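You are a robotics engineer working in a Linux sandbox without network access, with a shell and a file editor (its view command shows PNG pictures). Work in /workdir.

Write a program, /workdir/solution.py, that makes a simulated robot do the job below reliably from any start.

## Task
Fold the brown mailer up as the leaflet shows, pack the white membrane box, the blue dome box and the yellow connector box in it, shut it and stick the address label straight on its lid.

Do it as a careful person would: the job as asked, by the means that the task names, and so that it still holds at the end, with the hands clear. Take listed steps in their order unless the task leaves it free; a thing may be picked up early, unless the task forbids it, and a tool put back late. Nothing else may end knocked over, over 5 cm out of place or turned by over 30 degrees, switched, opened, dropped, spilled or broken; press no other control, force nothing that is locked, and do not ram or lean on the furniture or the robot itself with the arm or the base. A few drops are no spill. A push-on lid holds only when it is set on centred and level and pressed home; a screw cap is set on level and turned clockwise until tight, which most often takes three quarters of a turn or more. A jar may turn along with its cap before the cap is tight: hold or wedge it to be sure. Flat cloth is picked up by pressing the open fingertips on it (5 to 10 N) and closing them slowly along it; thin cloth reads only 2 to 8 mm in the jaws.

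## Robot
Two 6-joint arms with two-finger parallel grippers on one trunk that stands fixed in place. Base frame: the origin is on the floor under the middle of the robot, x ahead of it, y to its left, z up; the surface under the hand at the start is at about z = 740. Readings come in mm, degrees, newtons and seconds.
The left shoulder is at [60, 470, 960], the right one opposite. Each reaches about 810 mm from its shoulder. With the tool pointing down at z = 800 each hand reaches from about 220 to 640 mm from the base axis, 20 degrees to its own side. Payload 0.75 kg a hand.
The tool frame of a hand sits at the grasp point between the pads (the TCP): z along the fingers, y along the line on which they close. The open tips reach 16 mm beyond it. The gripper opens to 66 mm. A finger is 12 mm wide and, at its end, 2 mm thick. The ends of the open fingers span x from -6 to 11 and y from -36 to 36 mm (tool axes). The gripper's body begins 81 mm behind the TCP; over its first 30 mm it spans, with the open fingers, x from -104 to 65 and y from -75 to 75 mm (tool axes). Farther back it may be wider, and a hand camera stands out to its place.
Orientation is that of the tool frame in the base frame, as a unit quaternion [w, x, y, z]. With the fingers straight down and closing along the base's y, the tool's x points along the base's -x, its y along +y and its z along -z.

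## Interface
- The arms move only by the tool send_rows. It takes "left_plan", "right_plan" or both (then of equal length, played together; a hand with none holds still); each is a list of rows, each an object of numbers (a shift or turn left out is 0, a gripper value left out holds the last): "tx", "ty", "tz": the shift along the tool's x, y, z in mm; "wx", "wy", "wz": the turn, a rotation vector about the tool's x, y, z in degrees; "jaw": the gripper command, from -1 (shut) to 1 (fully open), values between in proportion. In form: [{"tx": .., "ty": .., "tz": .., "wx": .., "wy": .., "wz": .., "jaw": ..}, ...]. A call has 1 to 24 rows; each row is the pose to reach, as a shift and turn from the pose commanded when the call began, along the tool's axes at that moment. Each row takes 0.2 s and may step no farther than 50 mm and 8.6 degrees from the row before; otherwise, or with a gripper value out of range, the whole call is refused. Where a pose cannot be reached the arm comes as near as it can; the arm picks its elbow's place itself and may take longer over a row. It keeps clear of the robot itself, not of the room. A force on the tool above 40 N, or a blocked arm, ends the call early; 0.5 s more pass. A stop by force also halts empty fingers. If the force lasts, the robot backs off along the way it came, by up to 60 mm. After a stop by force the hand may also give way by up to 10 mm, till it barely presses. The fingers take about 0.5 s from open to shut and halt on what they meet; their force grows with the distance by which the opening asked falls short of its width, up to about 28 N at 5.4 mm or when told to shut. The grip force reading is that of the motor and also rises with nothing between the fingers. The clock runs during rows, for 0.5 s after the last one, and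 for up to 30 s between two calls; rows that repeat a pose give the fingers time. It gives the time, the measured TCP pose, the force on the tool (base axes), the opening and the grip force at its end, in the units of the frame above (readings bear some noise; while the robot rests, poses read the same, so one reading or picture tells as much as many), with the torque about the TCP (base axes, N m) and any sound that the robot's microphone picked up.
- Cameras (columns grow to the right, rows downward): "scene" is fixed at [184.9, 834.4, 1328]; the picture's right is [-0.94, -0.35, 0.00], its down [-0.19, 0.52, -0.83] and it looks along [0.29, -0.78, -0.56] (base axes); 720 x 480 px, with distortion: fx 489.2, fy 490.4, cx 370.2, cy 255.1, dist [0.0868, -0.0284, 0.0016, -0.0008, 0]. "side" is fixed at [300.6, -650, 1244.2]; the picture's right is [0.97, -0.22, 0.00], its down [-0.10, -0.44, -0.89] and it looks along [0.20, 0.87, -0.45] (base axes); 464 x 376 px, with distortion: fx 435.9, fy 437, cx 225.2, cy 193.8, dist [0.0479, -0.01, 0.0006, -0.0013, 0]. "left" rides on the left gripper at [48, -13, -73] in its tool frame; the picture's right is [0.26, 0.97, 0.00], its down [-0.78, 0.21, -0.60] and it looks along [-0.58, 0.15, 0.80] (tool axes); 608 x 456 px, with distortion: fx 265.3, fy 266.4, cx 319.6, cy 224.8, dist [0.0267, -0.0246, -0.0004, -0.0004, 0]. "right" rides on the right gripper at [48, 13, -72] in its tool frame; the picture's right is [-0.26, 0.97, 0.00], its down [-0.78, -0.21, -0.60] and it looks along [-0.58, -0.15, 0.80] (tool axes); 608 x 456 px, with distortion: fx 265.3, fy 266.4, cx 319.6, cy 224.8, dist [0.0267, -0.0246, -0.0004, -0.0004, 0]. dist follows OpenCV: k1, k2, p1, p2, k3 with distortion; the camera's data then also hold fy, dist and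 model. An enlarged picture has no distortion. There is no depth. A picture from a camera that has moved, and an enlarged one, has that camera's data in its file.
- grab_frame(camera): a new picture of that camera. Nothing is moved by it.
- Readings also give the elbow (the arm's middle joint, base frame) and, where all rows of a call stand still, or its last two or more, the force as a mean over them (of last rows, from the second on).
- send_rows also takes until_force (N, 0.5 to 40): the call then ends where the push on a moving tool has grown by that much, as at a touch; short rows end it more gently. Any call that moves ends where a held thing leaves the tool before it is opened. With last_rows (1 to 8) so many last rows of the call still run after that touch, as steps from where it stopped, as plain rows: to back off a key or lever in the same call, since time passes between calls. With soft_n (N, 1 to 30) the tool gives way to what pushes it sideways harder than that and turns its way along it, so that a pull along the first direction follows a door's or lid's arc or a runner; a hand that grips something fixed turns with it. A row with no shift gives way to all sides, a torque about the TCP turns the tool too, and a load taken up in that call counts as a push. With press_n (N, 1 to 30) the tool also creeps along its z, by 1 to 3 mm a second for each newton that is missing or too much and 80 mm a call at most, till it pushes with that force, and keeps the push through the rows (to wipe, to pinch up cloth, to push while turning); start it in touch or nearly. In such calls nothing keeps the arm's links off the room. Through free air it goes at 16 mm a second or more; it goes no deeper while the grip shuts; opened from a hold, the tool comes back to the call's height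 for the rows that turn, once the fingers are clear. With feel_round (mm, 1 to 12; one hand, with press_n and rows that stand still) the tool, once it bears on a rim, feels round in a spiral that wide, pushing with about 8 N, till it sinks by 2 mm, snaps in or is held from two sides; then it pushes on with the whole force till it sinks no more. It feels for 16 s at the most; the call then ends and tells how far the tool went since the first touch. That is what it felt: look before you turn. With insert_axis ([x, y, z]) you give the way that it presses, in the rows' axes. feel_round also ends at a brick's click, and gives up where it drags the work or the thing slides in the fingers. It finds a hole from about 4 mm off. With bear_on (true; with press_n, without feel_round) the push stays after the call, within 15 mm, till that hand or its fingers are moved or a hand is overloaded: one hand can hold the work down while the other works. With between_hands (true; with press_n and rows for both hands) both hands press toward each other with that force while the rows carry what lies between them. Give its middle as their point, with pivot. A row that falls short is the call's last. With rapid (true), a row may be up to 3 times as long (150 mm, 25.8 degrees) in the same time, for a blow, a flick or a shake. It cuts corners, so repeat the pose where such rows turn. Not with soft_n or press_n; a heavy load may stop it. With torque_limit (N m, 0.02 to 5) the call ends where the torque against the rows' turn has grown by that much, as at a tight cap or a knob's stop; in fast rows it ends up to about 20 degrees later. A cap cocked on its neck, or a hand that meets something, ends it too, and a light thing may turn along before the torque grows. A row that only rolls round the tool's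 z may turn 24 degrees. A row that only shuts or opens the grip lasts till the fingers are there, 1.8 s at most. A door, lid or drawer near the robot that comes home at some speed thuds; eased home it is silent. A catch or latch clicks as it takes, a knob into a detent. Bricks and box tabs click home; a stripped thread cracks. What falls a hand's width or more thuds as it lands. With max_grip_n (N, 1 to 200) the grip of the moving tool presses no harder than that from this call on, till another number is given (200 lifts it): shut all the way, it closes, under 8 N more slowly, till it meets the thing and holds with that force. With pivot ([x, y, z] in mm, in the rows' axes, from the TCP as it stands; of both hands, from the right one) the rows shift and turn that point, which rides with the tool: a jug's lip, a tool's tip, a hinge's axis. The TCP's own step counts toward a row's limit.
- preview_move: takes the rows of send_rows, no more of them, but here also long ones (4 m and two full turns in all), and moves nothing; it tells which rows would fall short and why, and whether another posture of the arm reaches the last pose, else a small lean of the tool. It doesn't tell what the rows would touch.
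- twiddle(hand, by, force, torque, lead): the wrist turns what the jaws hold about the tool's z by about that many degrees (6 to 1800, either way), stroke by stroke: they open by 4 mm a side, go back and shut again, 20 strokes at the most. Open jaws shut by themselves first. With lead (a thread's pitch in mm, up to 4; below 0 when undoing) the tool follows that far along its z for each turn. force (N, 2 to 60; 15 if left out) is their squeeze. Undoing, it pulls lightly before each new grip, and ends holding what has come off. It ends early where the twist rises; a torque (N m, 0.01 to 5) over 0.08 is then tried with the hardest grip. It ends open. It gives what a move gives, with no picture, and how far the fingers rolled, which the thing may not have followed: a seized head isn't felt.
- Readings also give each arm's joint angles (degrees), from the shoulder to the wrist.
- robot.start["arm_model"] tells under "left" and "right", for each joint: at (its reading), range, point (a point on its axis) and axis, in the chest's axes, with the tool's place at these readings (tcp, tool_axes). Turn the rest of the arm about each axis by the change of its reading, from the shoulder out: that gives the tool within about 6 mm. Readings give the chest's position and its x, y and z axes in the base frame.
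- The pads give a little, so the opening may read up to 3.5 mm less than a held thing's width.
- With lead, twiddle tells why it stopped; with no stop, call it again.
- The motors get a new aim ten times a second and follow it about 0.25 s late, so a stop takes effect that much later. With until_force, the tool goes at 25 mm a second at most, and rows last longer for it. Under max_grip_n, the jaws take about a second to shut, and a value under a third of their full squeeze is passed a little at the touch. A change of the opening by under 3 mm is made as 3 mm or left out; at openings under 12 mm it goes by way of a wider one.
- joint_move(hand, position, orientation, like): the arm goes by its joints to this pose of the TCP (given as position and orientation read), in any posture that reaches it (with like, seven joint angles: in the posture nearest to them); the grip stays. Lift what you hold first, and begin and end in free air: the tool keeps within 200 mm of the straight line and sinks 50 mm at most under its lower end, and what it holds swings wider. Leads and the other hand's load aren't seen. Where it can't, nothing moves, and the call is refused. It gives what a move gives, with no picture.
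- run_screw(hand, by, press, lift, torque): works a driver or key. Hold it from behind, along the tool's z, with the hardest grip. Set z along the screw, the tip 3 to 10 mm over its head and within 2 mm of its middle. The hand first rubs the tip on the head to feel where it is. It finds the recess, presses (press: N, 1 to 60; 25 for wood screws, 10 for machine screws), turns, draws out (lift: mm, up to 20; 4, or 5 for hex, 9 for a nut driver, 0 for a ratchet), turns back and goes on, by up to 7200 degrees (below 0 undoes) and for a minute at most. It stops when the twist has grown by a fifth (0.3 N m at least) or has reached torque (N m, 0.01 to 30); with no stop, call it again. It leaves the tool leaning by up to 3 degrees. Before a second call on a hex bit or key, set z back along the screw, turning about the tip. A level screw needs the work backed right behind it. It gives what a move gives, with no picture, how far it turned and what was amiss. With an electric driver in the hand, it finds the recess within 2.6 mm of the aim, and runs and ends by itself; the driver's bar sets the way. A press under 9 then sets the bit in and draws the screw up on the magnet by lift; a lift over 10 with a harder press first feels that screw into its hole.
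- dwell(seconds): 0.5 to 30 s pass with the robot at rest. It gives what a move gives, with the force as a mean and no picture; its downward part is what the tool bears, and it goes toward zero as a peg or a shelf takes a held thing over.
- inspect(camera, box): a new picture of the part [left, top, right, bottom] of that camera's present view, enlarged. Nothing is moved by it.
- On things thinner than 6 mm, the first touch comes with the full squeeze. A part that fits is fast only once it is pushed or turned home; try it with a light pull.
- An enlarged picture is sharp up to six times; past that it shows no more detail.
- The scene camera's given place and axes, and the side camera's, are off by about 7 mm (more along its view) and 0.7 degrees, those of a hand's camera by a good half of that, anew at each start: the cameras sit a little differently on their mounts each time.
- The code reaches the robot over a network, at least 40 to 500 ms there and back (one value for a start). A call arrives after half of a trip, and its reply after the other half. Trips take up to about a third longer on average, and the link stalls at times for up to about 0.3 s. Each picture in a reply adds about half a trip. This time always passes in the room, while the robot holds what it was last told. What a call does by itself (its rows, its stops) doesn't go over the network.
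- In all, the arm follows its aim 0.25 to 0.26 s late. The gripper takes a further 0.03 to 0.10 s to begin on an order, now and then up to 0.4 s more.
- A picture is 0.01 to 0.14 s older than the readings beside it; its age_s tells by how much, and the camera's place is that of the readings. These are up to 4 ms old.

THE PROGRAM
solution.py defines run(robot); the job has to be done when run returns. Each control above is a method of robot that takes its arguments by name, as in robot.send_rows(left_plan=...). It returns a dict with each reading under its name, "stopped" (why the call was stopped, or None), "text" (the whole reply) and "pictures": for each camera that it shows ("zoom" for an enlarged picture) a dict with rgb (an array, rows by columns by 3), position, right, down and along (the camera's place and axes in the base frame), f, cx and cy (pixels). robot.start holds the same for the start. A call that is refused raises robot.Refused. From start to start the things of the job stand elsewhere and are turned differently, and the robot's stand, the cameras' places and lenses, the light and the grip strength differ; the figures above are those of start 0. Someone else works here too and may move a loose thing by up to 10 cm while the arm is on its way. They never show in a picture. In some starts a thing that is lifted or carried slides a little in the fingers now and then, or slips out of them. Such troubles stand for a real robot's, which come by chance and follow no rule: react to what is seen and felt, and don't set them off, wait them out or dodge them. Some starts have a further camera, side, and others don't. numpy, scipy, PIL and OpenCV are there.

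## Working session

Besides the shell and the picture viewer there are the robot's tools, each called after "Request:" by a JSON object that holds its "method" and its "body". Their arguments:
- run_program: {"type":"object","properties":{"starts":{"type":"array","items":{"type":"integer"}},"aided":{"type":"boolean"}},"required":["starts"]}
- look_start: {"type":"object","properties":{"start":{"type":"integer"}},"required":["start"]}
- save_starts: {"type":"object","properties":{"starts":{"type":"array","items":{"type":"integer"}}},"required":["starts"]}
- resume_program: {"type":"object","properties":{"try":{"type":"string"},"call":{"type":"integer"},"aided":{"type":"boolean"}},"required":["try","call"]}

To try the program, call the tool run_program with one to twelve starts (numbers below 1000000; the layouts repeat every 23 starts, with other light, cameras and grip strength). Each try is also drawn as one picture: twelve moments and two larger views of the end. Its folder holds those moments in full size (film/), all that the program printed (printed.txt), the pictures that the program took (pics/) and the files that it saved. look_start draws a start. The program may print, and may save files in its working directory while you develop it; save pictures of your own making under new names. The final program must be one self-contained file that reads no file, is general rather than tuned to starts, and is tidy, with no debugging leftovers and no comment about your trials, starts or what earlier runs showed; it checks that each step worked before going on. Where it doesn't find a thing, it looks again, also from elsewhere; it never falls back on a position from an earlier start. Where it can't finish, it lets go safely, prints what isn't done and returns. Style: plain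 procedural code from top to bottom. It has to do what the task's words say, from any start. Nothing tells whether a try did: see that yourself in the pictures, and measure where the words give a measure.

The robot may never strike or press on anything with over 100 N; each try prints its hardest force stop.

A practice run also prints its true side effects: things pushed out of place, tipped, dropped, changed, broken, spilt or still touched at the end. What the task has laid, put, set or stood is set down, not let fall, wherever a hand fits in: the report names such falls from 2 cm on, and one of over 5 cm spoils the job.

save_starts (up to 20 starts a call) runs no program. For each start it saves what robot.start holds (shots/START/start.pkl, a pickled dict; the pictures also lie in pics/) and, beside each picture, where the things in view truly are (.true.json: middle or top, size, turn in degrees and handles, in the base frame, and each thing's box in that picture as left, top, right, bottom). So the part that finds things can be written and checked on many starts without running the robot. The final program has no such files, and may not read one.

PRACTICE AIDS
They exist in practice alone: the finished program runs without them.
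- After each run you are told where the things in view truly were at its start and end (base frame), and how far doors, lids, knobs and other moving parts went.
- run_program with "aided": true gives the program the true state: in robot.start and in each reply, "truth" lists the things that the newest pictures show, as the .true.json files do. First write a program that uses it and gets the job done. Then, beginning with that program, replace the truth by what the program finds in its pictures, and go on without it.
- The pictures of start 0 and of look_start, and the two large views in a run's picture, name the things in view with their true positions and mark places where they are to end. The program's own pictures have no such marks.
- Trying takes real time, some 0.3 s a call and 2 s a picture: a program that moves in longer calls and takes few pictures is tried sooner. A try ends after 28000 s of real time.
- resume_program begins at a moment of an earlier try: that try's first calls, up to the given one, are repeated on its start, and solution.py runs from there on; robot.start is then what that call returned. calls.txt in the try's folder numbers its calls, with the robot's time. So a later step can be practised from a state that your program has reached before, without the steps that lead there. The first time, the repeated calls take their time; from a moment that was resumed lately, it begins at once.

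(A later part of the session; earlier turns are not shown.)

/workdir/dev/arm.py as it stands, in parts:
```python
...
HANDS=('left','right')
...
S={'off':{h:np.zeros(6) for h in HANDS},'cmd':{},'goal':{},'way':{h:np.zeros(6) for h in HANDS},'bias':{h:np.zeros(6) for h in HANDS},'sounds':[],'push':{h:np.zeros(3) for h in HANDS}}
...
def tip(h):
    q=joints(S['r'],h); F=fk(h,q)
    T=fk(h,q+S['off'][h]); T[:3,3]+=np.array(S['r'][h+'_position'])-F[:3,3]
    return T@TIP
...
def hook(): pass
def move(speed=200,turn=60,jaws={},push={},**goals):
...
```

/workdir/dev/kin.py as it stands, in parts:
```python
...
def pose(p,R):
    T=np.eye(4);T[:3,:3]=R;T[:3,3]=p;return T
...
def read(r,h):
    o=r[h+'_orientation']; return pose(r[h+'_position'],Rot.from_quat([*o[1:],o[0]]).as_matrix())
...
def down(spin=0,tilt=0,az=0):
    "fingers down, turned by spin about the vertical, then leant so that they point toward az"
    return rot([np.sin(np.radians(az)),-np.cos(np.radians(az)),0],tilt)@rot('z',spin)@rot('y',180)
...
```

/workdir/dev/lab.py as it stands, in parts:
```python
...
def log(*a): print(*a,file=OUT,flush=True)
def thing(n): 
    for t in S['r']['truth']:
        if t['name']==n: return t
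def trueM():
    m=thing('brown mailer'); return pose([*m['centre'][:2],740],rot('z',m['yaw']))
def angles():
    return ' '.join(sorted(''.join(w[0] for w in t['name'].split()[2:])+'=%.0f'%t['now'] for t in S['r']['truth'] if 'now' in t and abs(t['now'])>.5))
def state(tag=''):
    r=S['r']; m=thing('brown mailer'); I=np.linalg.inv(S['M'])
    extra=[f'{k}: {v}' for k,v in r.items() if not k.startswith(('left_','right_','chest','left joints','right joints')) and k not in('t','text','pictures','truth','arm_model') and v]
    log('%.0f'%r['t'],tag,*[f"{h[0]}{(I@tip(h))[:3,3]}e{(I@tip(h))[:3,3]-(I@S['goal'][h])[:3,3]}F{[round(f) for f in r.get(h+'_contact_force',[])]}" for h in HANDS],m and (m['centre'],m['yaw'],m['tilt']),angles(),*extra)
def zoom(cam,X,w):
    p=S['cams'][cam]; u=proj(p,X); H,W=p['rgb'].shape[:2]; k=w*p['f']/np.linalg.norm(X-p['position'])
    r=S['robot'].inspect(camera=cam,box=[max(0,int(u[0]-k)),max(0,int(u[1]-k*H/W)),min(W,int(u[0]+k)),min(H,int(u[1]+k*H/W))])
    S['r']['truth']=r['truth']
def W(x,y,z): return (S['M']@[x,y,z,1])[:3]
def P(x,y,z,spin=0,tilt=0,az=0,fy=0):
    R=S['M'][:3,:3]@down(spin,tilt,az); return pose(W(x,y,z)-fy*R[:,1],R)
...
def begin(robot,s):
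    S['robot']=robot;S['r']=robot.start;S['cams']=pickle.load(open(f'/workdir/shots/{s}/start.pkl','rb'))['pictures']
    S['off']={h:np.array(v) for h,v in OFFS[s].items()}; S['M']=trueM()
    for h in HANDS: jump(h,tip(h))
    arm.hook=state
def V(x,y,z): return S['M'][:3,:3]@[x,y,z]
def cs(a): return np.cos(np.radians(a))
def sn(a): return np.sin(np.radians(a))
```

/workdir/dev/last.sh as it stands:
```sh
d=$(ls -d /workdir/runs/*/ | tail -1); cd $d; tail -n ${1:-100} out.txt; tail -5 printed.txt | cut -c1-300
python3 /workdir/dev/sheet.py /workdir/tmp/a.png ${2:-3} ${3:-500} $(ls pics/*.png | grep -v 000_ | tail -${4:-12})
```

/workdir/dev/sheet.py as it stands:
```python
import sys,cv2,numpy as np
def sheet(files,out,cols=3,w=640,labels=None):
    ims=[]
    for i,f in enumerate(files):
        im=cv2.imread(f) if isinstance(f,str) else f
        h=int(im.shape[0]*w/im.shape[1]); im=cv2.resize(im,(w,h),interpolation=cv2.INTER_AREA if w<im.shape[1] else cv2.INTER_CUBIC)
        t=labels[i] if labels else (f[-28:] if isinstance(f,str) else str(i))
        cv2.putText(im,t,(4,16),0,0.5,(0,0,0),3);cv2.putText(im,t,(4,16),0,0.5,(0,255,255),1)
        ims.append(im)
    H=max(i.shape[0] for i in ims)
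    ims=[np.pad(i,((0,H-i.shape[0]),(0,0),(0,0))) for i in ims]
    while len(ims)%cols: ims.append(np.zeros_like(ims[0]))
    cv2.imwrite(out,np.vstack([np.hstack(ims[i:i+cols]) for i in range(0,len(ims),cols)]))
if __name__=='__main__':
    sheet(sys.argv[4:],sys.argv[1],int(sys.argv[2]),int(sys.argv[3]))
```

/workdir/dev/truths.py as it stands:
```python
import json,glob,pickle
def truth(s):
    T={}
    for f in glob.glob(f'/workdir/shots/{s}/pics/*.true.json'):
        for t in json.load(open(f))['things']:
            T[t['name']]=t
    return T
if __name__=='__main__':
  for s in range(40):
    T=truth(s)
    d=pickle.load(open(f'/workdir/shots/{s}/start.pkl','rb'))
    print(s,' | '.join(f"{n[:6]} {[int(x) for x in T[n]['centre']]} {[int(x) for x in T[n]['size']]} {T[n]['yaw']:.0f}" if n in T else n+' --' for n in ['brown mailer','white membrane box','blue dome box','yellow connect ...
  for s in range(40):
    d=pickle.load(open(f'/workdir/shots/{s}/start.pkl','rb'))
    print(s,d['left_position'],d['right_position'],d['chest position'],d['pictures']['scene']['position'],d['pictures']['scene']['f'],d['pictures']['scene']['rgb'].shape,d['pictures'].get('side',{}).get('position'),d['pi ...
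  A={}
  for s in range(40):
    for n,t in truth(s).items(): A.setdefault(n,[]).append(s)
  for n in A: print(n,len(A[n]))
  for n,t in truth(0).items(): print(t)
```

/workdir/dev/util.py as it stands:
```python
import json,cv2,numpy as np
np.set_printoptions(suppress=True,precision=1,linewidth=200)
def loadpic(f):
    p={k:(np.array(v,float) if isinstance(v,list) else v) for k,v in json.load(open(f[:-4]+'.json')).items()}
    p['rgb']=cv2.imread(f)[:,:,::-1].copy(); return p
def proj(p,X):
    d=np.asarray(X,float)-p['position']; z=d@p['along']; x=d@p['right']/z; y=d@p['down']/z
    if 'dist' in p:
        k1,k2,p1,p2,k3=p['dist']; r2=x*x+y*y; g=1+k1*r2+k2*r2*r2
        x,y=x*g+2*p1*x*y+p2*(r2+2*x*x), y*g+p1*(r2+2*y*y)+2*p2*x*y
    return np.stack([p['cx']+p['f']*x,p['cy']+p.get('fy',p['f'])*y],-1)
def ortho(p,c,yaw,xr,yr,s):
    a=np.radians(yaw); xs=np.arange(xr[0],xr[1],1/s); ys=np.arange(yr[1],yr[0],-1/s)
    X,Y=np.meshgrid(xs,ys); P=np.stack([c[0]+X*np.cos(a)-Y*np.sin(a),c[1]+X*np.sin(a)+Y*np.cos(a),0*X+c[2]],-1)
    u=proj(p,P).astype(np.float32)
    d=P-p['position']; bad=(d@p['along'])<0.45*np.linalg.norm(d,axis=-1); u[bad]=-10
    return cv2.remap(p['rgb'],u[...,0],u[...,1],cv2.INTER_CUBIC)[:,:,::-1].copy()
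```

View /workdir/tmp/a.png

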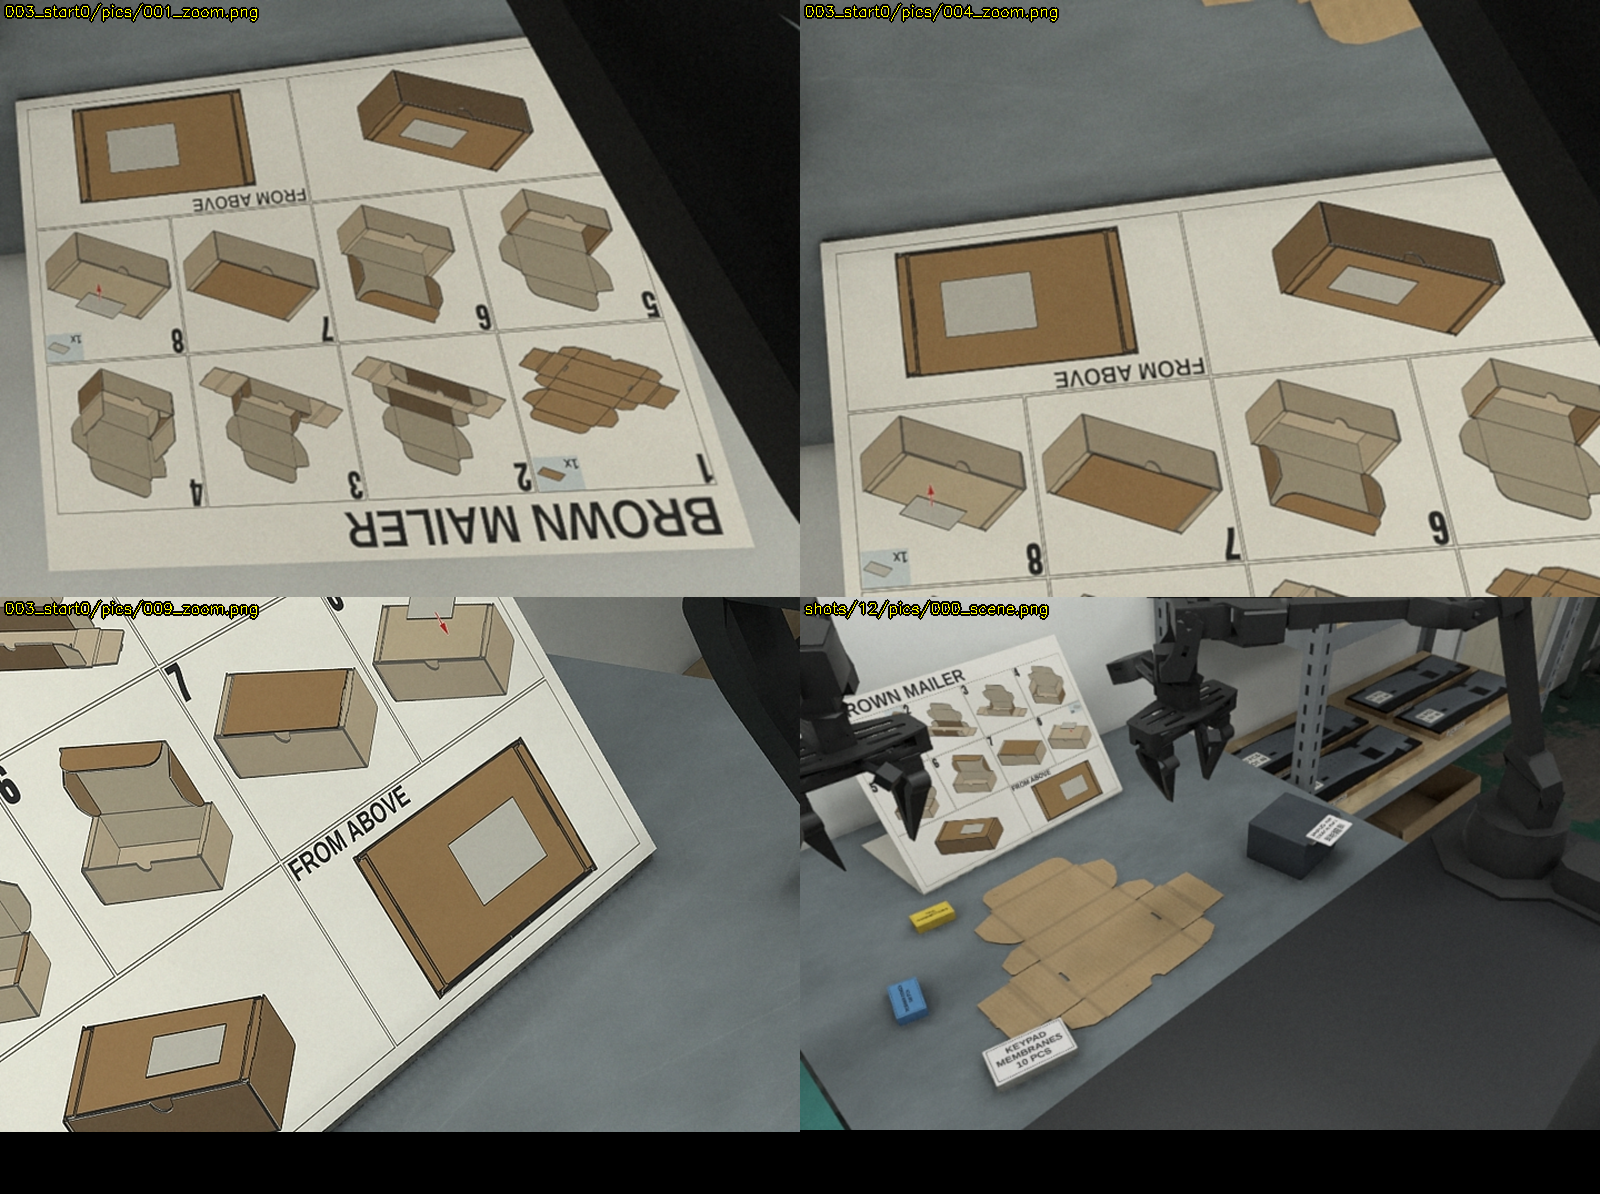

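```bash
cd /workdir; cut -c1-230 runs/008_start12/out.txt | head -30; ls runs/008_start12; cat runs/008_start12/solution.py 2>/dev/null | head -40; cut -c1-230 runs/012_start12/out.txt | head -18
```

```text
4  l[-28.4   2.4  30.4]e[1.6 2.4 0.4] r[192.8  23.9  52.2]e[ 1.9 -1.1 -1.9] ([395.0, 18.0, 741.0], -88.0, 0) 
5  l[-28.7   1.6  29.4]e[ 1.3  1.6 -0.6] r[191.4  25.2  53.1]e[ 0.4  0.2 -0.9] ([395.0, 18.0, 741.0], -88.0, 0) 
6  l[-30.9  -0.3  27.7]e[-0.9 -0.3 -2.3] r[190.5  26.3  54.1]e[-0.4  1.3  0.0] ([395.0, 18.0, 741.0], -88.0, 0) 
7  l[-31.5  -1.1  28.1]e[-1.5 -1.1 -1.9] r[191.1  25.1  52.3]e[ 0.1  0.1 -1.7] ([395.0, 18.0, 741.0], -88.0, 0) 
8  l[-30.1  -0.5   8.7]e[-0.1 -0.5  0.7] r[184.8  26.5  33.0]e[-1.1  1.5 -1.1] ([395.0, 18.0, 741.0], -88.0, 0) 
9  l[-28.4  -1.0   4.8]e[ 1.6 -1.0  1.8] r[184.7  24.9  29.1]e[-1.3 -0.1  0.1] ([395.0, 17.0, 742.0], -88.0, 0) 
10  l[-27.6   0.5   4.4]e[2.4 0.5 4.4] r[185.3  25.4  25.6]e[-0.6  0.4 -0.5] ([396.0, 17.0, 741.0], -88.0, 0) 
10  l[-27.0   1.0   4.2]e[3.0 1.0 7.2] r[185.9  26.4  24.4]e[-0.0  1.4  1.3] ([396.0, 16.0, 741.0], -88.0, 0) 
11  l[-25.8   2.1   4.3]e[ 4.2  2.1 10.3] r[185.8  27.1  24.6]e[-0.2  2.1  4.6] ([397.0, 15.0, 741.0], -88.0, 0) 
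12  l[-25.6   2.3   4.2]e[ 4.4  2.3 10.2] r[183.4  31.3  24.3]e[7.4 6.3 3.2] ([398.0, 15.0, 741.0], -88.0, 0) 
13  l[-25.4   2.4   4.3]e[ 4.6  2.4 10.3] r[180.6  33.3  24.4]e[8.6 8.3 3.3] ([398.0, 15.0, 741.0], -88.0, 0) 
14  l[-25.3   2.4   4.3]e[ 4.7  2.4 10.3] r[179.0  34.6  24.1]e[10.0  9.6  3.0] ([398.0, 15.0, 741.0], -88.0, 0) 
14  l[-25.2   2.5   4.3]e[ 4.8  2.5 10.3] r[177.1  35.3  24.4]e[11.1 10.3  3.3] ([398.0, 15.0, 741.0], -88.0, 0) 
15  l[-25.2   2.6   4.3]e[ 4.8  2.6 10.3] r[174.2  36.5  24.5]e[12.3 11.5  3.5] ([398.0, 15.0, 741.0], -88.0, 0) 
16  l[-25.1   2.6   4.4]e[ 4.9  2.6 10.4] r[172.4  37.5  24.3]e[14.4 12.5  3.2] ([398.0, 14.0, 741.0], -88.0, 0) 
17  l[-25.1   2.6   4.4]e[ 4.9  2.6 10.4] r[172.3  37.2  24.2]e[14.3 12.2 -1.9] ([398.0, 14.0, 741.0], -88.0, 0) 
17  l[-25.0   2.6   4.4]e[ 5.0  2.6 10.4] r[172.1  36.8  27.9]e[16.1 11.8 -2.1] ([398.0, 14.0, 741.0], -88.0, 0) riw=1 row=1 rwt=1
18  l[-25.1   2.7   4.4]e[ 4.9  2.7 10.4] r[171.6  37.0  32.1]e[18.6 12.0 -2.9] ([398.0, 15.0, 741.0], -88.0, 0) riw=3 row=2 rwt=3
19  l[-25.4   3.7   4.2]e[ 4.6  3.7 10.2] r[168.8  40.0  39.1]e[22.8 15.0 -3.0] ([399.0, 15.0, 741.0], -87.0, 0) riw=9 rwt=8
20  l[-26.8   5.5   4.2]e[ 3.2  5.5 10.2] r[161.5  44.5  49.0]e[25.5 19.5 -0.0] ([401.0, 18.0, 741.0], -86.0, 0) riw=16 rwt=14
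22  l[-26.8   5.6   4.2]e[ 3.2  5.6 10.2] r[147.4  43.6  64.9]e[15.9 18.6  5.9] ([402.0, 19.0, 741.0], -86.0, 0) riw=42 rwt=13
22  l[-26.7   5.7   4.3]e[ 3.3  5.7 10.3] r[118.0  23.3  73.8]e[-2.5 -1.7  0.2] ([402.0, 19.0, 741.0], -86.0, 0) riw=20 rwt=-1
23  l[-26.5   5.7   4.3]e[ 3.5  5.7 10.3] r[106.1  24.3  84.0]e[ 0.2 -0.7 -0.7] ([402.0, 18.0, 741.0], -86.0, 0) riw=20 rwt=-1
24  l[-26.4   5.8   4.3]e[ 3.6  5.8 10.3] r[89.0 24.6 92.3]e[-0.1 -0.4  0.7] ([402.0, 18.0, 741.0], -86.0, 0) riw=20 rwt=-1
25  l[-26.4   5.8   4.3]e[ 3.6  5.8 10.3] r[71.1 24.6 93.6]e[ 0.1 -0.4 -0.4] ([402.0, 18.0, 741.0], -86.0, 0) riw=20 rwt=-1
26  l[-26.4   5.9   4.3]e[ 3.6  5.9 10.3] r[52.2 24.5 91.8]e[-0.6 -0.5  0.2] ([402.0, 18.0, 741.0], -86.0, 0) riw=20 rwt=-1
29  l[-26.3   5.9   4.2]e[ 3.7  5.9 10.2] r[176.1  24.5  83.1]e[ 0.2 -0.5 -1.0] ([402.0, 18.0, 741.0], -86.0, 0) riw=20 rwt=-1
30  l[-26.2   6.0   4.2]e[ 3.8  6.0 10.2] r[176.3  23.9  83.2]e[ 0.4 -1.1 -0.9] ([402.0, 18.0, 741.0], -86.0, 0) riw=20 rwt=-1
34  l[-26.0   6.1   4.2]e[ 4.0  6.1 10.2] r[176.4  23.8  83.6]e[ 0.5 -1.2 -0.5] ([402.0, 18.0, 741.0], -86.0, 0) riw=20 rwt=-1
44  l[-25.5   6.1   4.2]e[ 4.5  6.1 10.2] r[176.7  23.0  84.5]e[ 0.8 -2.0  0.4] ([402.0, 17.0, 741.0], -86.0, 0) riw=20 rwt=-1
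calls.txt
film
film.png
out.txt
pics
printed.txt
solution.py
import sys
sys.path.insert(0,'/workdir/dev')
from lab import *
def run(robot):
    begin(robot,12)
    # spin in mailer frame: 90 = start orientation (closing along mailer x)
    move(left=P(-30,0,30,45,15,45),right=P(215,25,30,90,45,180,-34),jaws={'left':30})
    settle('left','right')
    zoom('scene',W(120,0,20),130)
    for z in (8,3,0,-3,-6): move(left=P(-30,0,z,45,15,45),right=P(210,25,z+2,90,45,180,-34),speed=40)
    for x in (200,196,193,190,186,182): move(right=P(x,25,-3,90,45,180,-34),speed=30)
    zoom('scene',W(120,0,20),130)
    for x,z in ((182,2),(180,6),(177,11),(170,18),(160,25)): move(right=P(x,25,z,90,45,180,-34),speed=30)
    zoom('scene',W(120,0,20),130)
    for a in (30,45,60,75,90,105):
        move(right=P(95+70*np.cos(np.radians(a)),25,70*np.sin(np.radians(a)),90,45,180,-34),speed=50)
    zoom('scene',W(120,0,20),130)
    move(right=P(200,25,60,90,45,180,-34),speed=80)
    zoom('scene',W(120,0,20),130)
    for t in (1,3,10): S['r']=robot.dwell(seconds=t); state()
4  l[-46.4  27.2  28.9]e[-1.4  2.2 -1.1]F[-2, 1, 2] r[ 55.7 -75.8  40.6]e[ 0.7 -0.8 -0.7]F[0, 0, 0] ([395.0, 18.0, 741.0], -88.0, 0) 
5  l[-46.1  27.0   6.9]e[-1.1  2.0  0.9]F[-2, 2, 2] r[ 55.3 -72.8  15.6]e[ 0.3  0.1 -1.7]F[0, 0, 2] ([395.0, 18.0, 741.0], -88.0, 0) 
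6  l[-46.1  27.5   6.0]e[-1.1  2.5  1.0]F[-1, 3, 30] r[ 55.2 -72.7  15.5]e[ 0.2  0.3 -1.7]F[0, -1, 2] ([395.0, 18.0, 741.0], -88.0, 0) 
tilt 20 6
7  l[-46.1  27.5   6.0]e[-1.1  2.5  1.0]F[-2, 3, 28] r[ 54.8 -71.2  10.7]e[-0.2 -0.2 -0.6]F[-3, -4, 3] ([395.0, 18.0, 741.0], -88.0, 0) 
8  l[-46.2  27.5   6.0]e[-1.2  2.5  1.0]F[-2, 2, 28] r[ 54.6 -71.2  10.7]e[-0.4 -0.2  1.4]F[-4, -6, 9] ([395.0, 18.0, 741.0], -88.0, 0) 
9  l[-46.2  27.5   5.9]e[-1.2  2.5  0.9]F[2, 3, 26] r[ 53.5 -65.6  10.5]e[-1.5  0.9  1.2]F[-6, -1, 4] ([395.0, 18.0, 741.0], -88.0, 0) 
10  l[-46.0  27.6   5.9]e[-1.0  2.6  0.9]F[2, 4, 25] r[ 54.9 -63.0  11.0]e[-0.1  3.5 -0.3]F[-5, 5, -2] ([396.0, 17.0, 741.0], -87.0, 0) 
11  l[-46.0  27.8   5.9]e[-1.0  2.8  0.9]F[2, 4, 26] r[ 56.6 -62.6  11.0]e[ 1.6  3.8 -2.0]F[-4, 7, -3] ([396.0, 17.0, 741.0], -87.0, 0) 
11  l[-45.9  27.8   5.9]e[-0.9  2.8  0.9]F[3, 3, 26] r[ 58.6 -62.3  11.5]e[ 3.6  4.0 -3.2]F[-3, 4, -4] ([396.0, 17.0, 741.0], -87.0, 0) 
12  l[-45.9  27.8   5.9]e[-0.9  2.8  0.9]F[1, 5, 29] r[ 72.4 -41.5  17.2]e[17.4 24.5 -0.9]F[0, 0, -2] ([396.0, 17.0, 741.0], -87.0, 0) fw=1
13  l[-45.9  27.8   5.9]e[-0.9  2.8  0.9]F[1, 6, 28] r[ 70.1 -40.1  22.2]e[15.1 24.9 -1.0]F[1, 0, -3] ([396.0, 17.0, 741.0], -87.0, 0) fw=1
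14  l[-45.9  27.8   5.9]e[-0.9  2.8  0.9]F[0, 5, 30] r[ 70.3 -39.8  26.2]e[15.3 23.7 -1.8]F[1, 0, -3] ([396.0, 17.0, 741.0], -87.0, 0) fw=1
tilt 20 10
15  l[-46.3  27.8   5.9]e[-0.7  3.0  0.9]F[-2, 5, 32] r[ 55.9 -68.4  11.4]e[0.9 2.6 0.1]F[-1, -4, 2] ([396.0, 17.0, 741.0], -87.0, 0) fw=1
16  l[-46.3  27.7   5.9]e[-0.6  2.9  0.9]F[-1, 3, 32] r[ 53.8 -68.6  10.7]e[-1.2  2.3  1.4]F[0, 2, 9] ([396.0, 17.0, 741.0], -87.0, 0) fw=1
17  l[-46.2  27.7   6.0]e[-0.6  2.8  1.0]F[8, 2, 23] r[ 55.8 -62.4  10.8]e[0.8 4.1 1.5]F[-15, -6, 9] ([397.0, 17.0, 741.0], -86.0, 0) 
18  l[-46.1  27.7   6.2]e[-0.5  2.9  1.2]F[9, 1, 27] r[ 60.1 -57.1  11.0]e[ 5.1  9.4 -0.3]F[-8, 4, 1] ([401.0, 16.0, 741.0], -84.0, 0) low=1 row=1
```

```bash
cd /workdir; cat > solution.py <<'E'
import sys
sys.path.insert(0,'/workdir/dev')
from lab import *
def run(robot):
    begin(robot,12)
    L=lambda z:P(-25,10,z,90,35,0)
    R=lambda y,z,t=45:P(25,y,z,180,t,90,34)
    move(left=L(30),right=R(-108,30),jaws={'left':56})
    move(left=L(6),right=R(-104,6),speed=50)
    move(left=L(5),push={'left':[0,0,-20]})
    for N in (3,7):
        S['M']=trueM(); log('front',N)
        move(right=[R(-106,15),R(-102,0)],push={'right':V(0,0,0)},speed=50)
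        move(right=R(-102,-1),push={'right':V(0,0,-2)},speed=50)
        move(right=R(-97.5,-1),push={'right':V(0,N,-2)},speed=10)
        for a in (0,1,2,3,4,6,10,16):
            move(right=R(-48.5-49*cs(a),49*sn(a)),speed=20,push={'right':V(0,N*cs(a),-N*sn(a))})
    zoom('scene',W(0,-50,20),130)
    move(right=R(-105,60),push={'right':V(0,0,0)},speed=50)
    S['M']=trueM(); log('ear')
    E=lambda x,z,y=-70,t=50:P(x,y,z,90,t,180,-34)
    move(right=[P(130,-70,80,135,20,135),E(145,40),E(141,8)])
    move(right=E(140,-1),push={'right':V(0,0,-2)},speed=30)
    N=3
    move(right=E(133.5,-1),push={'right':V(-N,0,-2)},speed=10)
    for a in (0,4,10,20,35,50):
        move(right=E(89.8+43.7*cs(a),43.7*sn(a)),speed=20,push={'right':V(-N*cs(a),0,-N*sn(a))})
    zoom('scene',W(90,-50,20),100)
    move(right=E(135,30),push={'right':V(0,0,0)},speed=50)
    move(right=[E(135,3),E(110,0)],speed=50)
    for x in (95,90,85,80,75): move(right=E(x,0,-76),speed=20)
    zoom('scene',W(90,-50,20),100)
    for a in (10,20,30,45,60):
        move(right=E(75,30*sn(a),-48.5-30*cs(a)),speed=20)
    zoom('scene',W(90,-50,20),100)
    move(right=[E(75,3,-80),E(140,5,-80)],speed=50)
    zoom('scene',W(90,-50,20),100)
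E
python3 dev/dry.py 12
```

```text
line | [8] | right rail-platform 8
line | [9] | right rail-platform 9
line | [10] | right rail-platform 12
line | [13] | right rail-platform 11
line | [14] | right rail-platform 14
line | [15] | right rail-platform 8
line | [14] | right rail-platform 14
line | [15] | right rail-platform 1
time 57
```

```bash
cd /workdir; sed -i 's/t=45:P(25/t=42:P(25/' solution.py; python3 dev/dry.py 12
```

```text
line | [8] | right rail-platform 11
line | [9] | right rail-platform 12
line | [13] | right rail-platform 14
line | [15] | right rail-platform 11
line | [15] | right rail-platform 1
time 57
```

Request:
{"method": "run_program", "body": {"starts": [12], "aided": true}}

```text
start 12: the program ran to its end; ended at 54 s after 55 calls; force stops 1, the hardest at 43 N; side effects: pk box is still touched; picture: runs/013_start12/film.png
truly, at the start (base frame, mm): brown mailer middle [395.0, 18.0, 741.0], turned -88.0 degrees; white membrane box middle [310.0, 208.0, 748.0], turned -102.0 degrees; brown mailer inside top [399.0, 18.0, 743.0], turned -88.0 degrees; blue dome box middle [494.0, 276.0, 748.0], turned -14.0 degrees; yellow connector box middle [623.0, 177.0, 748.0], turned -95.0 degrees; address label middle [299.0, -358.0, 815.0], turned -80.0 degrees; brown mailer right front ear middle [328.0, -95.0, 741.0], turned to -0.0 degrees (shut 90.0, open 0.0); brown mailer right outer wall middle [400.0, -100.0, 741.0], turned to -0.0 degrees (shut 90.0, open 0.0); brown mailer right wall top middle [401.0, -128.0, 741.0], turned to 0.0 degrees (shut 90.0, open 0.0); brown mailer right inner wall middle [402.0, -155.0, 741.0], turned to 0.0 degrees (shut 90.0, open 0.0); brown mailer front wall middle [322.0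, 15.0, 741.0], turned to 0.0 degrees (shut 90.0, open 0.0); brown mailer right back ear middle [471.0, -90.0, 741.0], turned to 0.0 degrees (shut 90.0, open 0.0); brown mailer back wall middle [468.0, 21.0, 741.0], turned to -0.0 degrees (shut 90.0, open 0.0); brown mailer left inner wall middle [388.0, 191.0, 741.0], turned to 0.0 degrees (shut 90.0, open 0.0); brown mailer left wall top middle [389.0, 164.0, 741.0], turned to 0.0 degrees (shut 90.0, open 0.0); brown mailer right lid wing middle [544.0, -76.0, 741.0], turned to 0.0 degrees (shut 90.0, open 0.0)
truly, at the end (base frame, mm): brown mailer middle [400.0, 13.0, 741.0], turned -87.0 degrees; white membrane box middle [310.0, 208.0, 748.0], turned -102.0 degrees; brown mailer inside top [404.0, 13.0, 743.0], turned -87.0 degrees; blue dome box middle [494.0, 276.0, 748.0], turned -14.0 degrees; yellow connector box middle [623.0, 177.0, 748.0], turned -95.0 degrees; address label middle [299.0, -358.0, 815.0], turned -80.0 degrees; brown mailer right front ear middle [334.0, -101.0, 742.0], turned to -0.0 degrees (shut 90.0, open 0.0); brown mailer back wall middle [473.0, 16.0, 742.0], turned to 0.1 degrees (shut 90.0, open 0.0); brown mailer left outer wall middle [394.0, 130.0, 742.0], turned to 0.3 degrees (shut 90.0, open 0.0); brown mailer left back ear middle [466.0, 127.0, 742.0], turned to 0.1 degrees (shut 90.0, open 0.0); brown mailer right outer wall middle [406.0, -105.0, 742.0], turned to 0.1 degrees (shut 90.0, open 0.0); brown mailer right wall top middle [408.0, -133.0, 742.0], turned to -0.0 degrees (shut 90.0, open 0.0); brown mailer front wall middle [328.0, 9.0, 742.0], turned to 0.2 degrees (shut 90.0, open 0.0); brown mailer right inner wall middle [409.0, -160.0, 742.0], turned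 to -0.0 degrees (shut 90.0, open 0.0); brown mailer left wall top middle [393.0, 158.0, 742.0], turned to -0.0 degrees (shut 90.0, open 0.0); brown mailer left front ear middle [323.0, 119.0, 742.0], turned to 0.0 degrees (shut 90.0, open 0.0)
truly, parts that move: brown mailer right front ear turns from 90 (shut) to 0 (open) degrees: -0 at the start, -0.1 to -0 on the way, -0 at the end; brown mailer right outer wall turns from 90 (shut) to 0 (open) degrees: -0 at the start, -0 to 0.2 on the way, 0.1 at the end; brown mailer right wall top turns from 90 (shut) to 0 (open) degrees: 0 at the start, 0 to 0 on the way, -0 at the end; brown mailer right inner wall turns from 90 (shut) to 0 (open) degrees: 0 at the start, 0 to 0 on the way, -0 at the end; brown mailer front wall turns from 90 (shut) to 0 (open) degrees: 0 at the start, 0 to 0.2 on the way, 0.2 at the end; brown mailer right back ear turns from 90 (shut) to 0 (open) degrees: 0 at the start, 0 to 0 on the way, 0 at the end; brown mailer back wall turns from 90 (shut) to 0 (open) degrees: -0 at the start, -0 to 0.1 on the way, 0.1 at the end; brown mailer left inner wall turns from 90 (shut) to 0 (open) degrees: 0 at the start, 0 to 0 on the way, -0 at the end
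```

```bash
cd /workdir; sh dev/last.sh 100 3 520 | sed 's/ l\[[^r]*r\[/ r[/' | cut -c1-200
```

```text
4  r[ 25.3 -84.4  50.8]e[ 0.3 -1.6 -2.0]F[0, 0, 0] ([395.0, 18.0, 741.0], -88.0, 0) 
5  r[ 23.3 -79.0  28.3]e[-1.7 -0.2 -0.5]F[0, -2, 2] ([399.0, 13.0, 741.0], -87.0, 0) 
6  r[ 23.2 -79.0  28.3]e[-1.8 -0.2 -0.5]F[-1, -2, 2] ([400.0, 13.0, 741.0], -87.0, 0) 
front 3
7  r[ 21.0 -83.0  28.1]e[-4.0 -6.2  5.4]F[-1, -4, 2] ([400.0, 13.0, 741.0], -87.0, 0)  stopped: stopped in row 3 (left hand): the force on the tool passed its limit at 43 N (the readings are from afte
8  r[ 23.9 -84.9  25.6]e[-1.1 -8.2  3.9]F[0, 1, 1] ([400.0, 13.0, 742.0], -87.0, 0)  stops so far: 1, the hardest at 43 N
9  r[ 30.4 -67.8  26.8]e[5.4 4.5 5.0]F[-1, -4, 1] ([400.0, 13.0, 742.0], -87.0, 0)  stops so far: 1, the hardest at 43 N
10  r[ 31.0 -67.2  26.8]e[6.0 5.1 4.1]F[1, 1, 0] ([400.0, 13.0, 742.0], -87.0, 0)  stops so far: 1, the hardest at 43 N
11  r[ 31.1 -67.3  26.7]e[6.1 5.0 3.1]F[1, 0, 1] ([400.0, 13.0, 742.0], -87.0, 0)  stops so far: 1, the hardest at 43 N
12  r[ 31.9 -67.7  26.0]e[6.9 4.5 1.6]F[0, 0, 0] ([400.0, 13.0, 742.0], -87.0, 0)  stops so far: 1, the hardest at 43 N
12  r[ 31.8 -68.3  26.4]e[6.8 3.8 1.1]F[1, 3, -2] ([400.0, 13.0, 742.0], -87.0, 0)  stops so far: 1, the hardest at 43 N
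13  r[ 30.8 -68.0  30.9]e[5.8 4.1 4.7]F[1, 3, -3] ([400.0, 13.0, 742.0], -87.0, 0)  stops so far: 1, the hardest at 43 N
14  r[ 30.7 -67.8  31.4]e[5.7 4.1 3.6]F[1, 5, -3] ([400.0, 13.0, 742.0], -87.0, 0)  stops so far: 1, the hardest at 43 N
14  r[ 29.5 -68.1  36.3]e[4.5 3.4 5.0]F[1, 5, -3] ([400.0, 13.0, 742.0], -87.0, 0)  stops so far: 1, the hardest at 43 N
16  r[ 31.7 -68.4  40.0]e[6.7 1.9 3.8]F[1, 3, -4] ([400.0, 13.0, 742.0], -87.0, 0)  stops so far: 1, the hardest at 43 N
front 7
17  r[ 21.1 -83.1  29.9]e[-3.9 -6.4  7.1]F[0, -3, 2] ([400.0, 13.0, 742.0], -87.0, 0)  stops so far: 1, the hardest at 43 N
18  r[ 22.4 -84.9  25.4]e[-2.6 -8.2  3.6]F[0, 0, 2] ([400.0, 13.0, 742.0], -87.0, 0)  stops so far: 1, the hardest at 43 N
19  r[ 41.3 -48.5  29.5]e[16.3 23.7  7.7]F[-2, -4, 2] ([400.0, 12.0, 742.0], -87.0, 0)  stops so far: 1, the hardest at 43 N
20  r[ 42.5 -48.5  28.3]e[17.5 23.7  5.5]F[1, 2, -1] ([400.0, 12.0, 742.0], -87.0, 0)  stops so far: 1, the hardest at 43 N
20  r[ 42.7 -48.8  28.1]e[17.7 23.5  4.5]F[1, 2, 0] ([400.0, 12.0, 742.0], -87.0, 0)  stops so far: 1, the hardest at 43 N
21  r[ 42.9 -48.9  28.0]e[17.9 23.3  3.6]F[1, 2, 0] ([400.0, 12.0, 742.0], -87.0, 0)  stops so far: 1, the hardest at 43 N
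22  r[ 44.3 -49.9  28.2]e[19.3 22.3  2.8]F[1, 2, -1] ([400.0, 12.0, 742.0], -87.0, 0)  stops so far: 1, the hardest at 43 N
22  r[ 45.2 -50.2  28.8]e[20.2 21.9  2.6]F[2, 3, -3] ([400.0, 12.0, 742.0], -87.0, 0)  stops so far: 1, the hardest at 43 N
23  r[ 43.3 -49.7  35.1]e[18.3 22.3  7.2]F[1, 4, -3] ([400.0, 12.0, 742.0], -87.0, 0)  stops so far: 1, the hardest at 43 N
24  r[ 43.4 -49.9  36.2]e[18.4 21.6  4.9]F[2, 4, -3] ([400.0, 12.0, 742.0], -87.0, 0)  stops so far: 1, the hardest at 43 N
25  r[ 43.9 -51.3  40.4]e[18.9 19.0  4.1]F[0, 3, -2] ([400.0, 12.0, 742.0], -87.0, 0)  stops so far: 1, the hardest at 43 N
27  r[ 22.6 -89.6  86.7]e[-2.4 -9.9  4.0]F[0, 4, -2] ([400.0, 12.0, 742.0], -87.0, 0)  stops so far: 1, the hardest at 43 N
ear
29  r[116.0 -78.6  41.2]e[-3.1 -8.6  7.2]F[-2, -2, 2] ([400.0, 12.0, 742.0], -87.0, 0)  stops so far: 1, the hardest at 43 N
30  r[116.5 -79.1  28.8]e[-1.7 -9.1  3.7]F[-3, -2, 2] ([400.0, 12.0, 742.0], -87.0, 0)  stops so far: 1, the hardest at 43 N
32  r[102.6 -87.5  29.6]e[ -9.0 -17.5   4.5]F[-1, -2, 1] ([400.0, 13.0, 742.0], -87.0, 0)  stops so far: 1, the hardest at 43 N
32  r[101.3 -88.6  31.3]e[-10.3 -18.6   5.3]F[-2, 0, 1] ([400.0, 13.0, 742.0], -87.0, 0)  stops so far: 1, the hardest at 43 N
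33  r[102.1 -89.9  31.0]e[ -9.4 -19.9   1.9]F[0, 0, -2] ([400.0, 13.0, 742.0], -87.0, 0)  stops so far: 1, the hardest at 43 N
34  r[100.5 -88.1  42.2]e[-10.5 -18.1   8.6]F[0, 0, -2] ([400.0, 13.0, 742.0], -87.0, 0)  stops so far: 1, the hardest at 43 N
35  r[ 99.2 -84.7  49.5]e[ -9.8 -14.7   8.5]F[1, 0, -3] ([400.0, 13.0, 742.0], -87.0, 0)  stops so far: 1, the hardest at 43 N
37  r[ 95.3 -84.4  58.0]e[ -8.4 -14.4   6.9]F[1, 0, -2] ([400.0, 13.0, 742.0], -87.0, 0)  stops so far: 1, the hardest at 43 N
38  r[ 89.9 -83.9  64.2]e[ -6.2 -13.9   4.6]F[0, 0, -3] ([400.0, 13.0, 741.0], -87.0, 0)  stops so far: 1, the hardest at 43 N
39  r[110.4 -81.3  58.7]e[ -2.8 -11.3   2.7]F[2, 1, -3] ([400.0, 13.0, 741.0], -87.0, 0)  stops so far: 1, the hardest at 43 N
41  r[ 86.6 -77.6  32.4]e[-1.5 -7.6  6.4]F[-2, -2, 2] ([400.0, 13.0, 741.0], -87.0, 0)  stops so far: 1, the hardest at 43 N
42  r[ 70.5 -84.6  32.9]e[-2.7 -8.6  6.8]F[-3, -2, 1] ([400.0, 13.0, 741.0], -87.0, 0)  stops so far: 1, the hardest at 43 N
43  r[ 65.4 -85.8  32.4]e[-2.8 -9.8  6.3]F[-2, -2, 3] ([400.0, 13.0, 741.0], -87.0, 0)  stops so far: 1, the hardest at 43 N
44  r[ 60.9 -85.8  32.2]e[-2.2 -9.8  6.1]F[-2, -2, 3] ([400.0, 13.0, 741.0], -87.0, 0)  stops so far: 1, the hardest at 43 N
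45  r[ 55.7 -84.7  32.6]e[-2.5 -8.7  6.6]F[-2, -3, 2] ([400.0, 13.0, 741.0], -87.0, 0)  stops so far: 1, the hardest at 43 N
46  r[ 50.8 -84.5  31.8]e[-2.3 -8.5  5.8]F[-1, -2, 2] ([400.0, 13.0, 741.0], -87.0, 0)  stops so far: 1, the hardest at 43 N
47  r[ 51.9 -86.2  36.5]e[-1.3 -8.1  5.3]F[2, 2, -4] ([400.0, 13.0, 741.0], -87.0, 0)  stops so far: 1, the hardest at 43 N
48  r[ 50.3 -85.0  44.2]e[-2.9 -8.3  7.8]F[0, 0, -2] ([400.0, 13.0, 741.0], -87.0, 0)  stops so far: 1, the hardest at 43 N
49  r[ 49.4 -83.5  48.2]e[-3.8 -9.1  7.1]F[-1, 0, -3] ([400.0, 13.0, 741.0], -87.0, 0)  stops so far: 1, the hardest at 43 N
50  r[ 49.4 -78.3  54.1]e[-3.7 -8.6  6.9]F[0, 0, -2] ([400.0, 13.0, 741.0], -87.0, 0)  stops so far: 1, the hardest at 43 N
51  r[ 51.3 -73.9  55.2]e[ -1.8 -10.4   3.2]F[-1, -1, -2] ([400.0, 13.0, 741.0], -87.0, 0)  stops so far: 1, the hardest at 43 N
54  r[115.3 -90.0  38.0]e[ -2.8 -10.0   7.0]F[2, 2, -4] ([400.0, 13.0, 741.0], -87.0, 0)  stops so far: 1, the hardest at 43 N
```

```bash
cd /workdir; python3 - <<'E'
s=open('dev/lab.py').read()
a=s.index('def state'); b=s.index('def zoom')
s=s[:a]+'''def lowtip(h,T=None):
    T=tip(h) if T is None else T; y=T[:3,1]; w=S['r'][h+'_gripper_width']/2
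    return T[:3,3]-np.sign(y[2])*y*w*(abs(y[2])>.2)
def state(tag=''):
    import traceback
    r=S['r']; m=thing('brown mailer'); I=np.linalg.inv(S['M']); ln=[f.lineno for f in traceback.extract_stack() if 'solution' in f.filename]
    extra=[f'{k}: {str(v)[:90]}' for k,v in r.items() if not k.startswith(('left_','right_','chest','left joints','right joints','stops so')) and k not in('t','text','pictures','truth','arm_model') and v]
    f=lambda v:','.join('%.0f'%x for x in v)
    ms=m and f([*m['centre'],m['yaw'],m['tilt']])
    log(ln[-1] if ln else '',tag,*[f"{h[0]}{f((I@[*lowtip(h),1])[:3])} e{f((I@tip(h))[:3,3]-(I@S['goal'][h])[:3,3])} w{r[h+'_gripper_width']:.0f} F{f(r.get(h+'_contact_force',[0])[-1:])}" for h in S.get('moved',HANDS)],ms if ms!=S.get('ms') else '',angles(),*extra)
    S['ms']=ms
'''+s[b:]
s+='''def Q(x,y,z,az,tilt,w=66,flip=1):
    "jaws in the plane of the lean; place of the lower finger's inner tip edge"
    R=S['M'][:3,:3]@down(az+90*flip,tilt,az); return pose(W(x,y,z)-flip*w/2*R[:,1],R)
'''
open('dev/lab.py','w').write(s)
s=open('dev/arm.py').read()
s=s.replace('''        hook()
''','''        S['moved']=list(cmds); hook()
        if S['r']['stopped'] or any('out of reach' in k for k in S['r']): raise RuntimeError(S['r']['text'][:200])
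''')
open('dev/arm.py','w').write(s)
E
cat > solution.py <<'E'
import sys
sys.path.insert(0,'/workdir/dev')
from lab import *
def run(robot):
    begin(robot,12)
    L=lambda z:P(-25,15,z,0,40,0)
    R=lambda y,z,t=42:Q(25,y,z,90,t)
    move(left=L(30),right=R(-108,30),jaws={'left':50})
    move(left=L(6),right=R(-104,6),speed=50)
    move(left=L(5),push={'left':[0,0,-20]})
    for N in (3,7):
        S['M']=trueM(); log('front',N)
        move(right=[R(-106,15),R(-102,1)],push={'right':V(0,0,0)},speed=50)
        move(right=R(-102,0),push={'right':V(0,0,-2)},speed=50)
        move(right=R(-97.5,0),push={'right':V(0,N,-2)},speed=10)
        for a in (0,1,2,3,4,6,10,16):
            move(right=R(-48.5-49*cs(a),49*sn(a)),speed=20,push={'right':V(0,N*cs(a),-N*sn(a))})
    zoom('scene',W(0,-50,20),130)
    move(right=R(-105,60),push={'right':V(0,0,0)},speed=50)
    S['M']=trueM(); log('ear')
    E=lambda x,z,y=-70,t=50:Q(x,y,z,180,t,flip=-1)
    move(right=[P(130,-70,80,135,20,135),E(145,40),E(141,8)])
    move(right=E(140,0),push={'right':V(0,0,-2)},speed=30)
    N=3
    move(right=E(133.5,0),push={'right':V(-N,0,-2)},speed=10)
    for a in (0,4,10,20,35,50):
        move(right=E(89.8+43.7*cs(a),43.7*sn(a)),speed=20,push={'right':V(-N*cs(a),0,-N*sn(a))})
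    zoom('scene',W(90,-50,20),100)
    move(right=E(135,30),push={'right':V(0,0,0)},speed=50)
    move(right=[E(135,4),E(110,1)],speed=50)
    for x in (95,90,85,80,75): move(right=E(x,1,-76),speed=20)
    zoom('scene',W(90,-50,20),100)
    for a in (10,20,30,45,60):
        move(right=E(75,30*sn(a),-48.5-30*cs(a)),speed=20)
    zoom('scene',W(90,-50,20),100)
    move(right=[E(75,3,-80),E(140,5,-80)],speed=50)
    zoom('scene',W(90,-50,20),100)
E
python3 dev/dry.py 12
```

```text
line | [8] | right rail-platform 11
line | [9] | right rail-platform 11
line | [10] | right rail-platform 14
line | [13] | right rail-platform 13
line | [15] | right rail-platform 10
line | [15] | right rail-platform 1
time 57
```

Request:
{"method": "run_program", "body": {"starts": [12], "aided": true}}

```text
start 12: the program crashed; ended at 40 s after 41 calls; force stops 1, the hardest at 40 N; side effects: none; picture: runs/014_start12/film.png
truly, at the start (base frame, mm): brown mailer middle [395.0, 18.0, 741.0], turned -88.0 degrees; white membrane box middle [310.0, 208.0, 748.0], turned -102.0 degrees; brown mailer inside top [399.0, 18.0, 743.0], turned -88.0 degrees; blue dome box middle [494.0, 276.0, 748.0], turned -14.0 degrees; yellow connector box middle [623.0, 177.0, 748.0], turned -95.0 degrees; address label middle [299.0, -358.0, 815.0], turned -80.0 degrees; brown mailer right front ear middle [328.0, -95.0, 741.0], turned to -0.0 degrees (shut 90.0, open 0.0); brown mailer right outer wall middle [400.0, -100.0, 741.0], turned to -0.0 degrees (shut 90.0, open 0.0); brown mailer right wall top middle [401.0, -128.0, 741.0], turned to 0.0 degrees (shut 90.0, open 0.0); brown mailer right inner wall middle [402.0, -155.0, 741.0], turned to 0.0 degrees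 (shut 90.0, open 0.0); brown mailer front wall middle [322.0, 15.0, 741.0], turned to 0.0 degrees (shut 90.0, open 0.0); brown mailer right back ear middle [471.0, -90.0, 741.0], turned to 0.0 degrees (shut 90.0, open 0.0); brown mailer back wall middle [468.0, 21.0, 741.0], turned to -0.0 degrees (shut 90.0, open 0.0); brown mailer left inner wall middle [388.0, 191.0, 741.0], turned to 0.0 degrees (shut 90.0, open 0.0); brown mailer left wall top middle [389.0, 164.0, 741.0], turned to 0.0 degrees (shut 90.0, open 0.0); brown mailer right lid wing middle [544.0, -76.0, 741.0], turned to 0.0 degrees (shut 90.0, open 0.0)
truly, at the end (base frame, mm): brown mailer middle [401.0, 24.0, 741.0], turned -87.0 degrees; white membrane box middle [310.0, 209.0, 748.0], turned -102.0 degrees; brown mailer inside top [405.0, 24.0, 743.0], turned -87.0 degrees; blue dome box middle [494.0, 276.0, 748.0], turned -14.0 degrees; yellow connector box middle [623.0, 177.0, 748.0], turned -95.0 degrees; address label middle [299.0, -358.0, 815.0], turned -80.0 degrees; brown mailer right front ear middle [336.0, -90.0, 742.0], turned to 0.3 degrees (shut 90.0, open 0.0); brown mailer back wall middle [474.0, 28.0, 742.0], turned to 0.1 degrees (shut 90.0, open 0.0); brown mailer right outer wall middle [408.0, -94.0, 742.0], turned to 0.3 degrees (shut 90.0, open 0.0); brown mailer right wall top middle [409.0, -122.0, 742.0], turned to -0.0 degrees (shut 90.0, open 0.0); brown mailer right inner wall middle [411.0, -149.0, 742.0], turned to -0.0 degrees (shut 90.0, open 0.0); brown mailer left outer wall middle [395.0, 142.0, 742.0], turned to 0.6 degrees (shut 90.0, open 0.0); brown mailer front wall middle [329.0, 20.0, 742.0], turned to 0.1 degrees (shut 90.0, open 0.0); brown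 mailer left back ear middle [467.0, 138.0, 742.0], turned to 0.4 degrees (shut 90.0, open 0.0); brown mailer left wall top middle [393.0, 170.0, 742.0], turned to -0.0 degrees (shut 90.0, open 0.0); brown mailer left front ear middle [324.0, 131.0, 742.0], turned to 0.1 degrees (shut 90.0, open 0.0)
truly, parts that move: brown mailer right front ear turns from 90 (shut) to 0 (open) degrees: -0 at the start, -0 to 5.4 on the way, 0.3 at the end; brown mailer right outer wall turns from 90 (shut) to 0 (open) degrees: -0 at the start, -0 to 0.3 on the way, 0.3 at the end; brown mailer right wall top turns from 90 (shut) to 0 (open) degrees: 0 at the start, 0 to 0 on the way, -0 at the end; brown mailer right inner wall turns from 90 (shut) to 0 (open) degrees: 0 at the start, 0 to 0 on the way, -0 at the end; brown mailer front wall turns from 90 (shut) to 0 (open) degrees: 0 at the start, 0 to 4.9 on the way, 0.1 at the end; brown mailer right back ear turns from 90 (shut) to 0 (open) degrees: 0 at the start, 0 to 0 on the way, 0 at the end; brown mailer back wall turns from 90 (shut) to 0 (open) degrees: -0 at the start, -0 to 0.2 on the way, 0.1 at the end; brown mailer left inner wall turns from 90 (shut) to 0 (open) degrees: 0 at the start, 0 to 0 on the way, -0 at the end
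Traceback (most recent call last):
  File "solution.py", line 30, in run
    move(right=[E(135,4),E(110,1)],speed=50)
    ~~~~^^^^^^^^^^^^^^^^^^^^^^^^^^^^^^^^^^^^
  File "/workdir/dev/arm.py", line 51, in move
    play(paths,jaws,push)
    ~~~~^^^^^^^^^^^^^^^^^
  File "/workdir/dev/arm.py", line 42, in play
    if S['r']['stopped'] or any('out of reach' in k for k in S['r']): raise RuntimeError(S['r']['text'][:200])
                                                                      ^^^^^^^^^^^^^^^^^^^^^^^^^^^^^^^^^^^^^^^^
RuntimeError: t: 40.1
left_position: [417.7, 58.6, 759.9]
left_orientation: [0.255, 0.66, 0.671, -0.221]
left_contact_force: [-1.4, 2.5, 4.3]
left_moment: [0.0, -0.07, 0.08]
left_gripper_width: 49.9
left_grip_force
```

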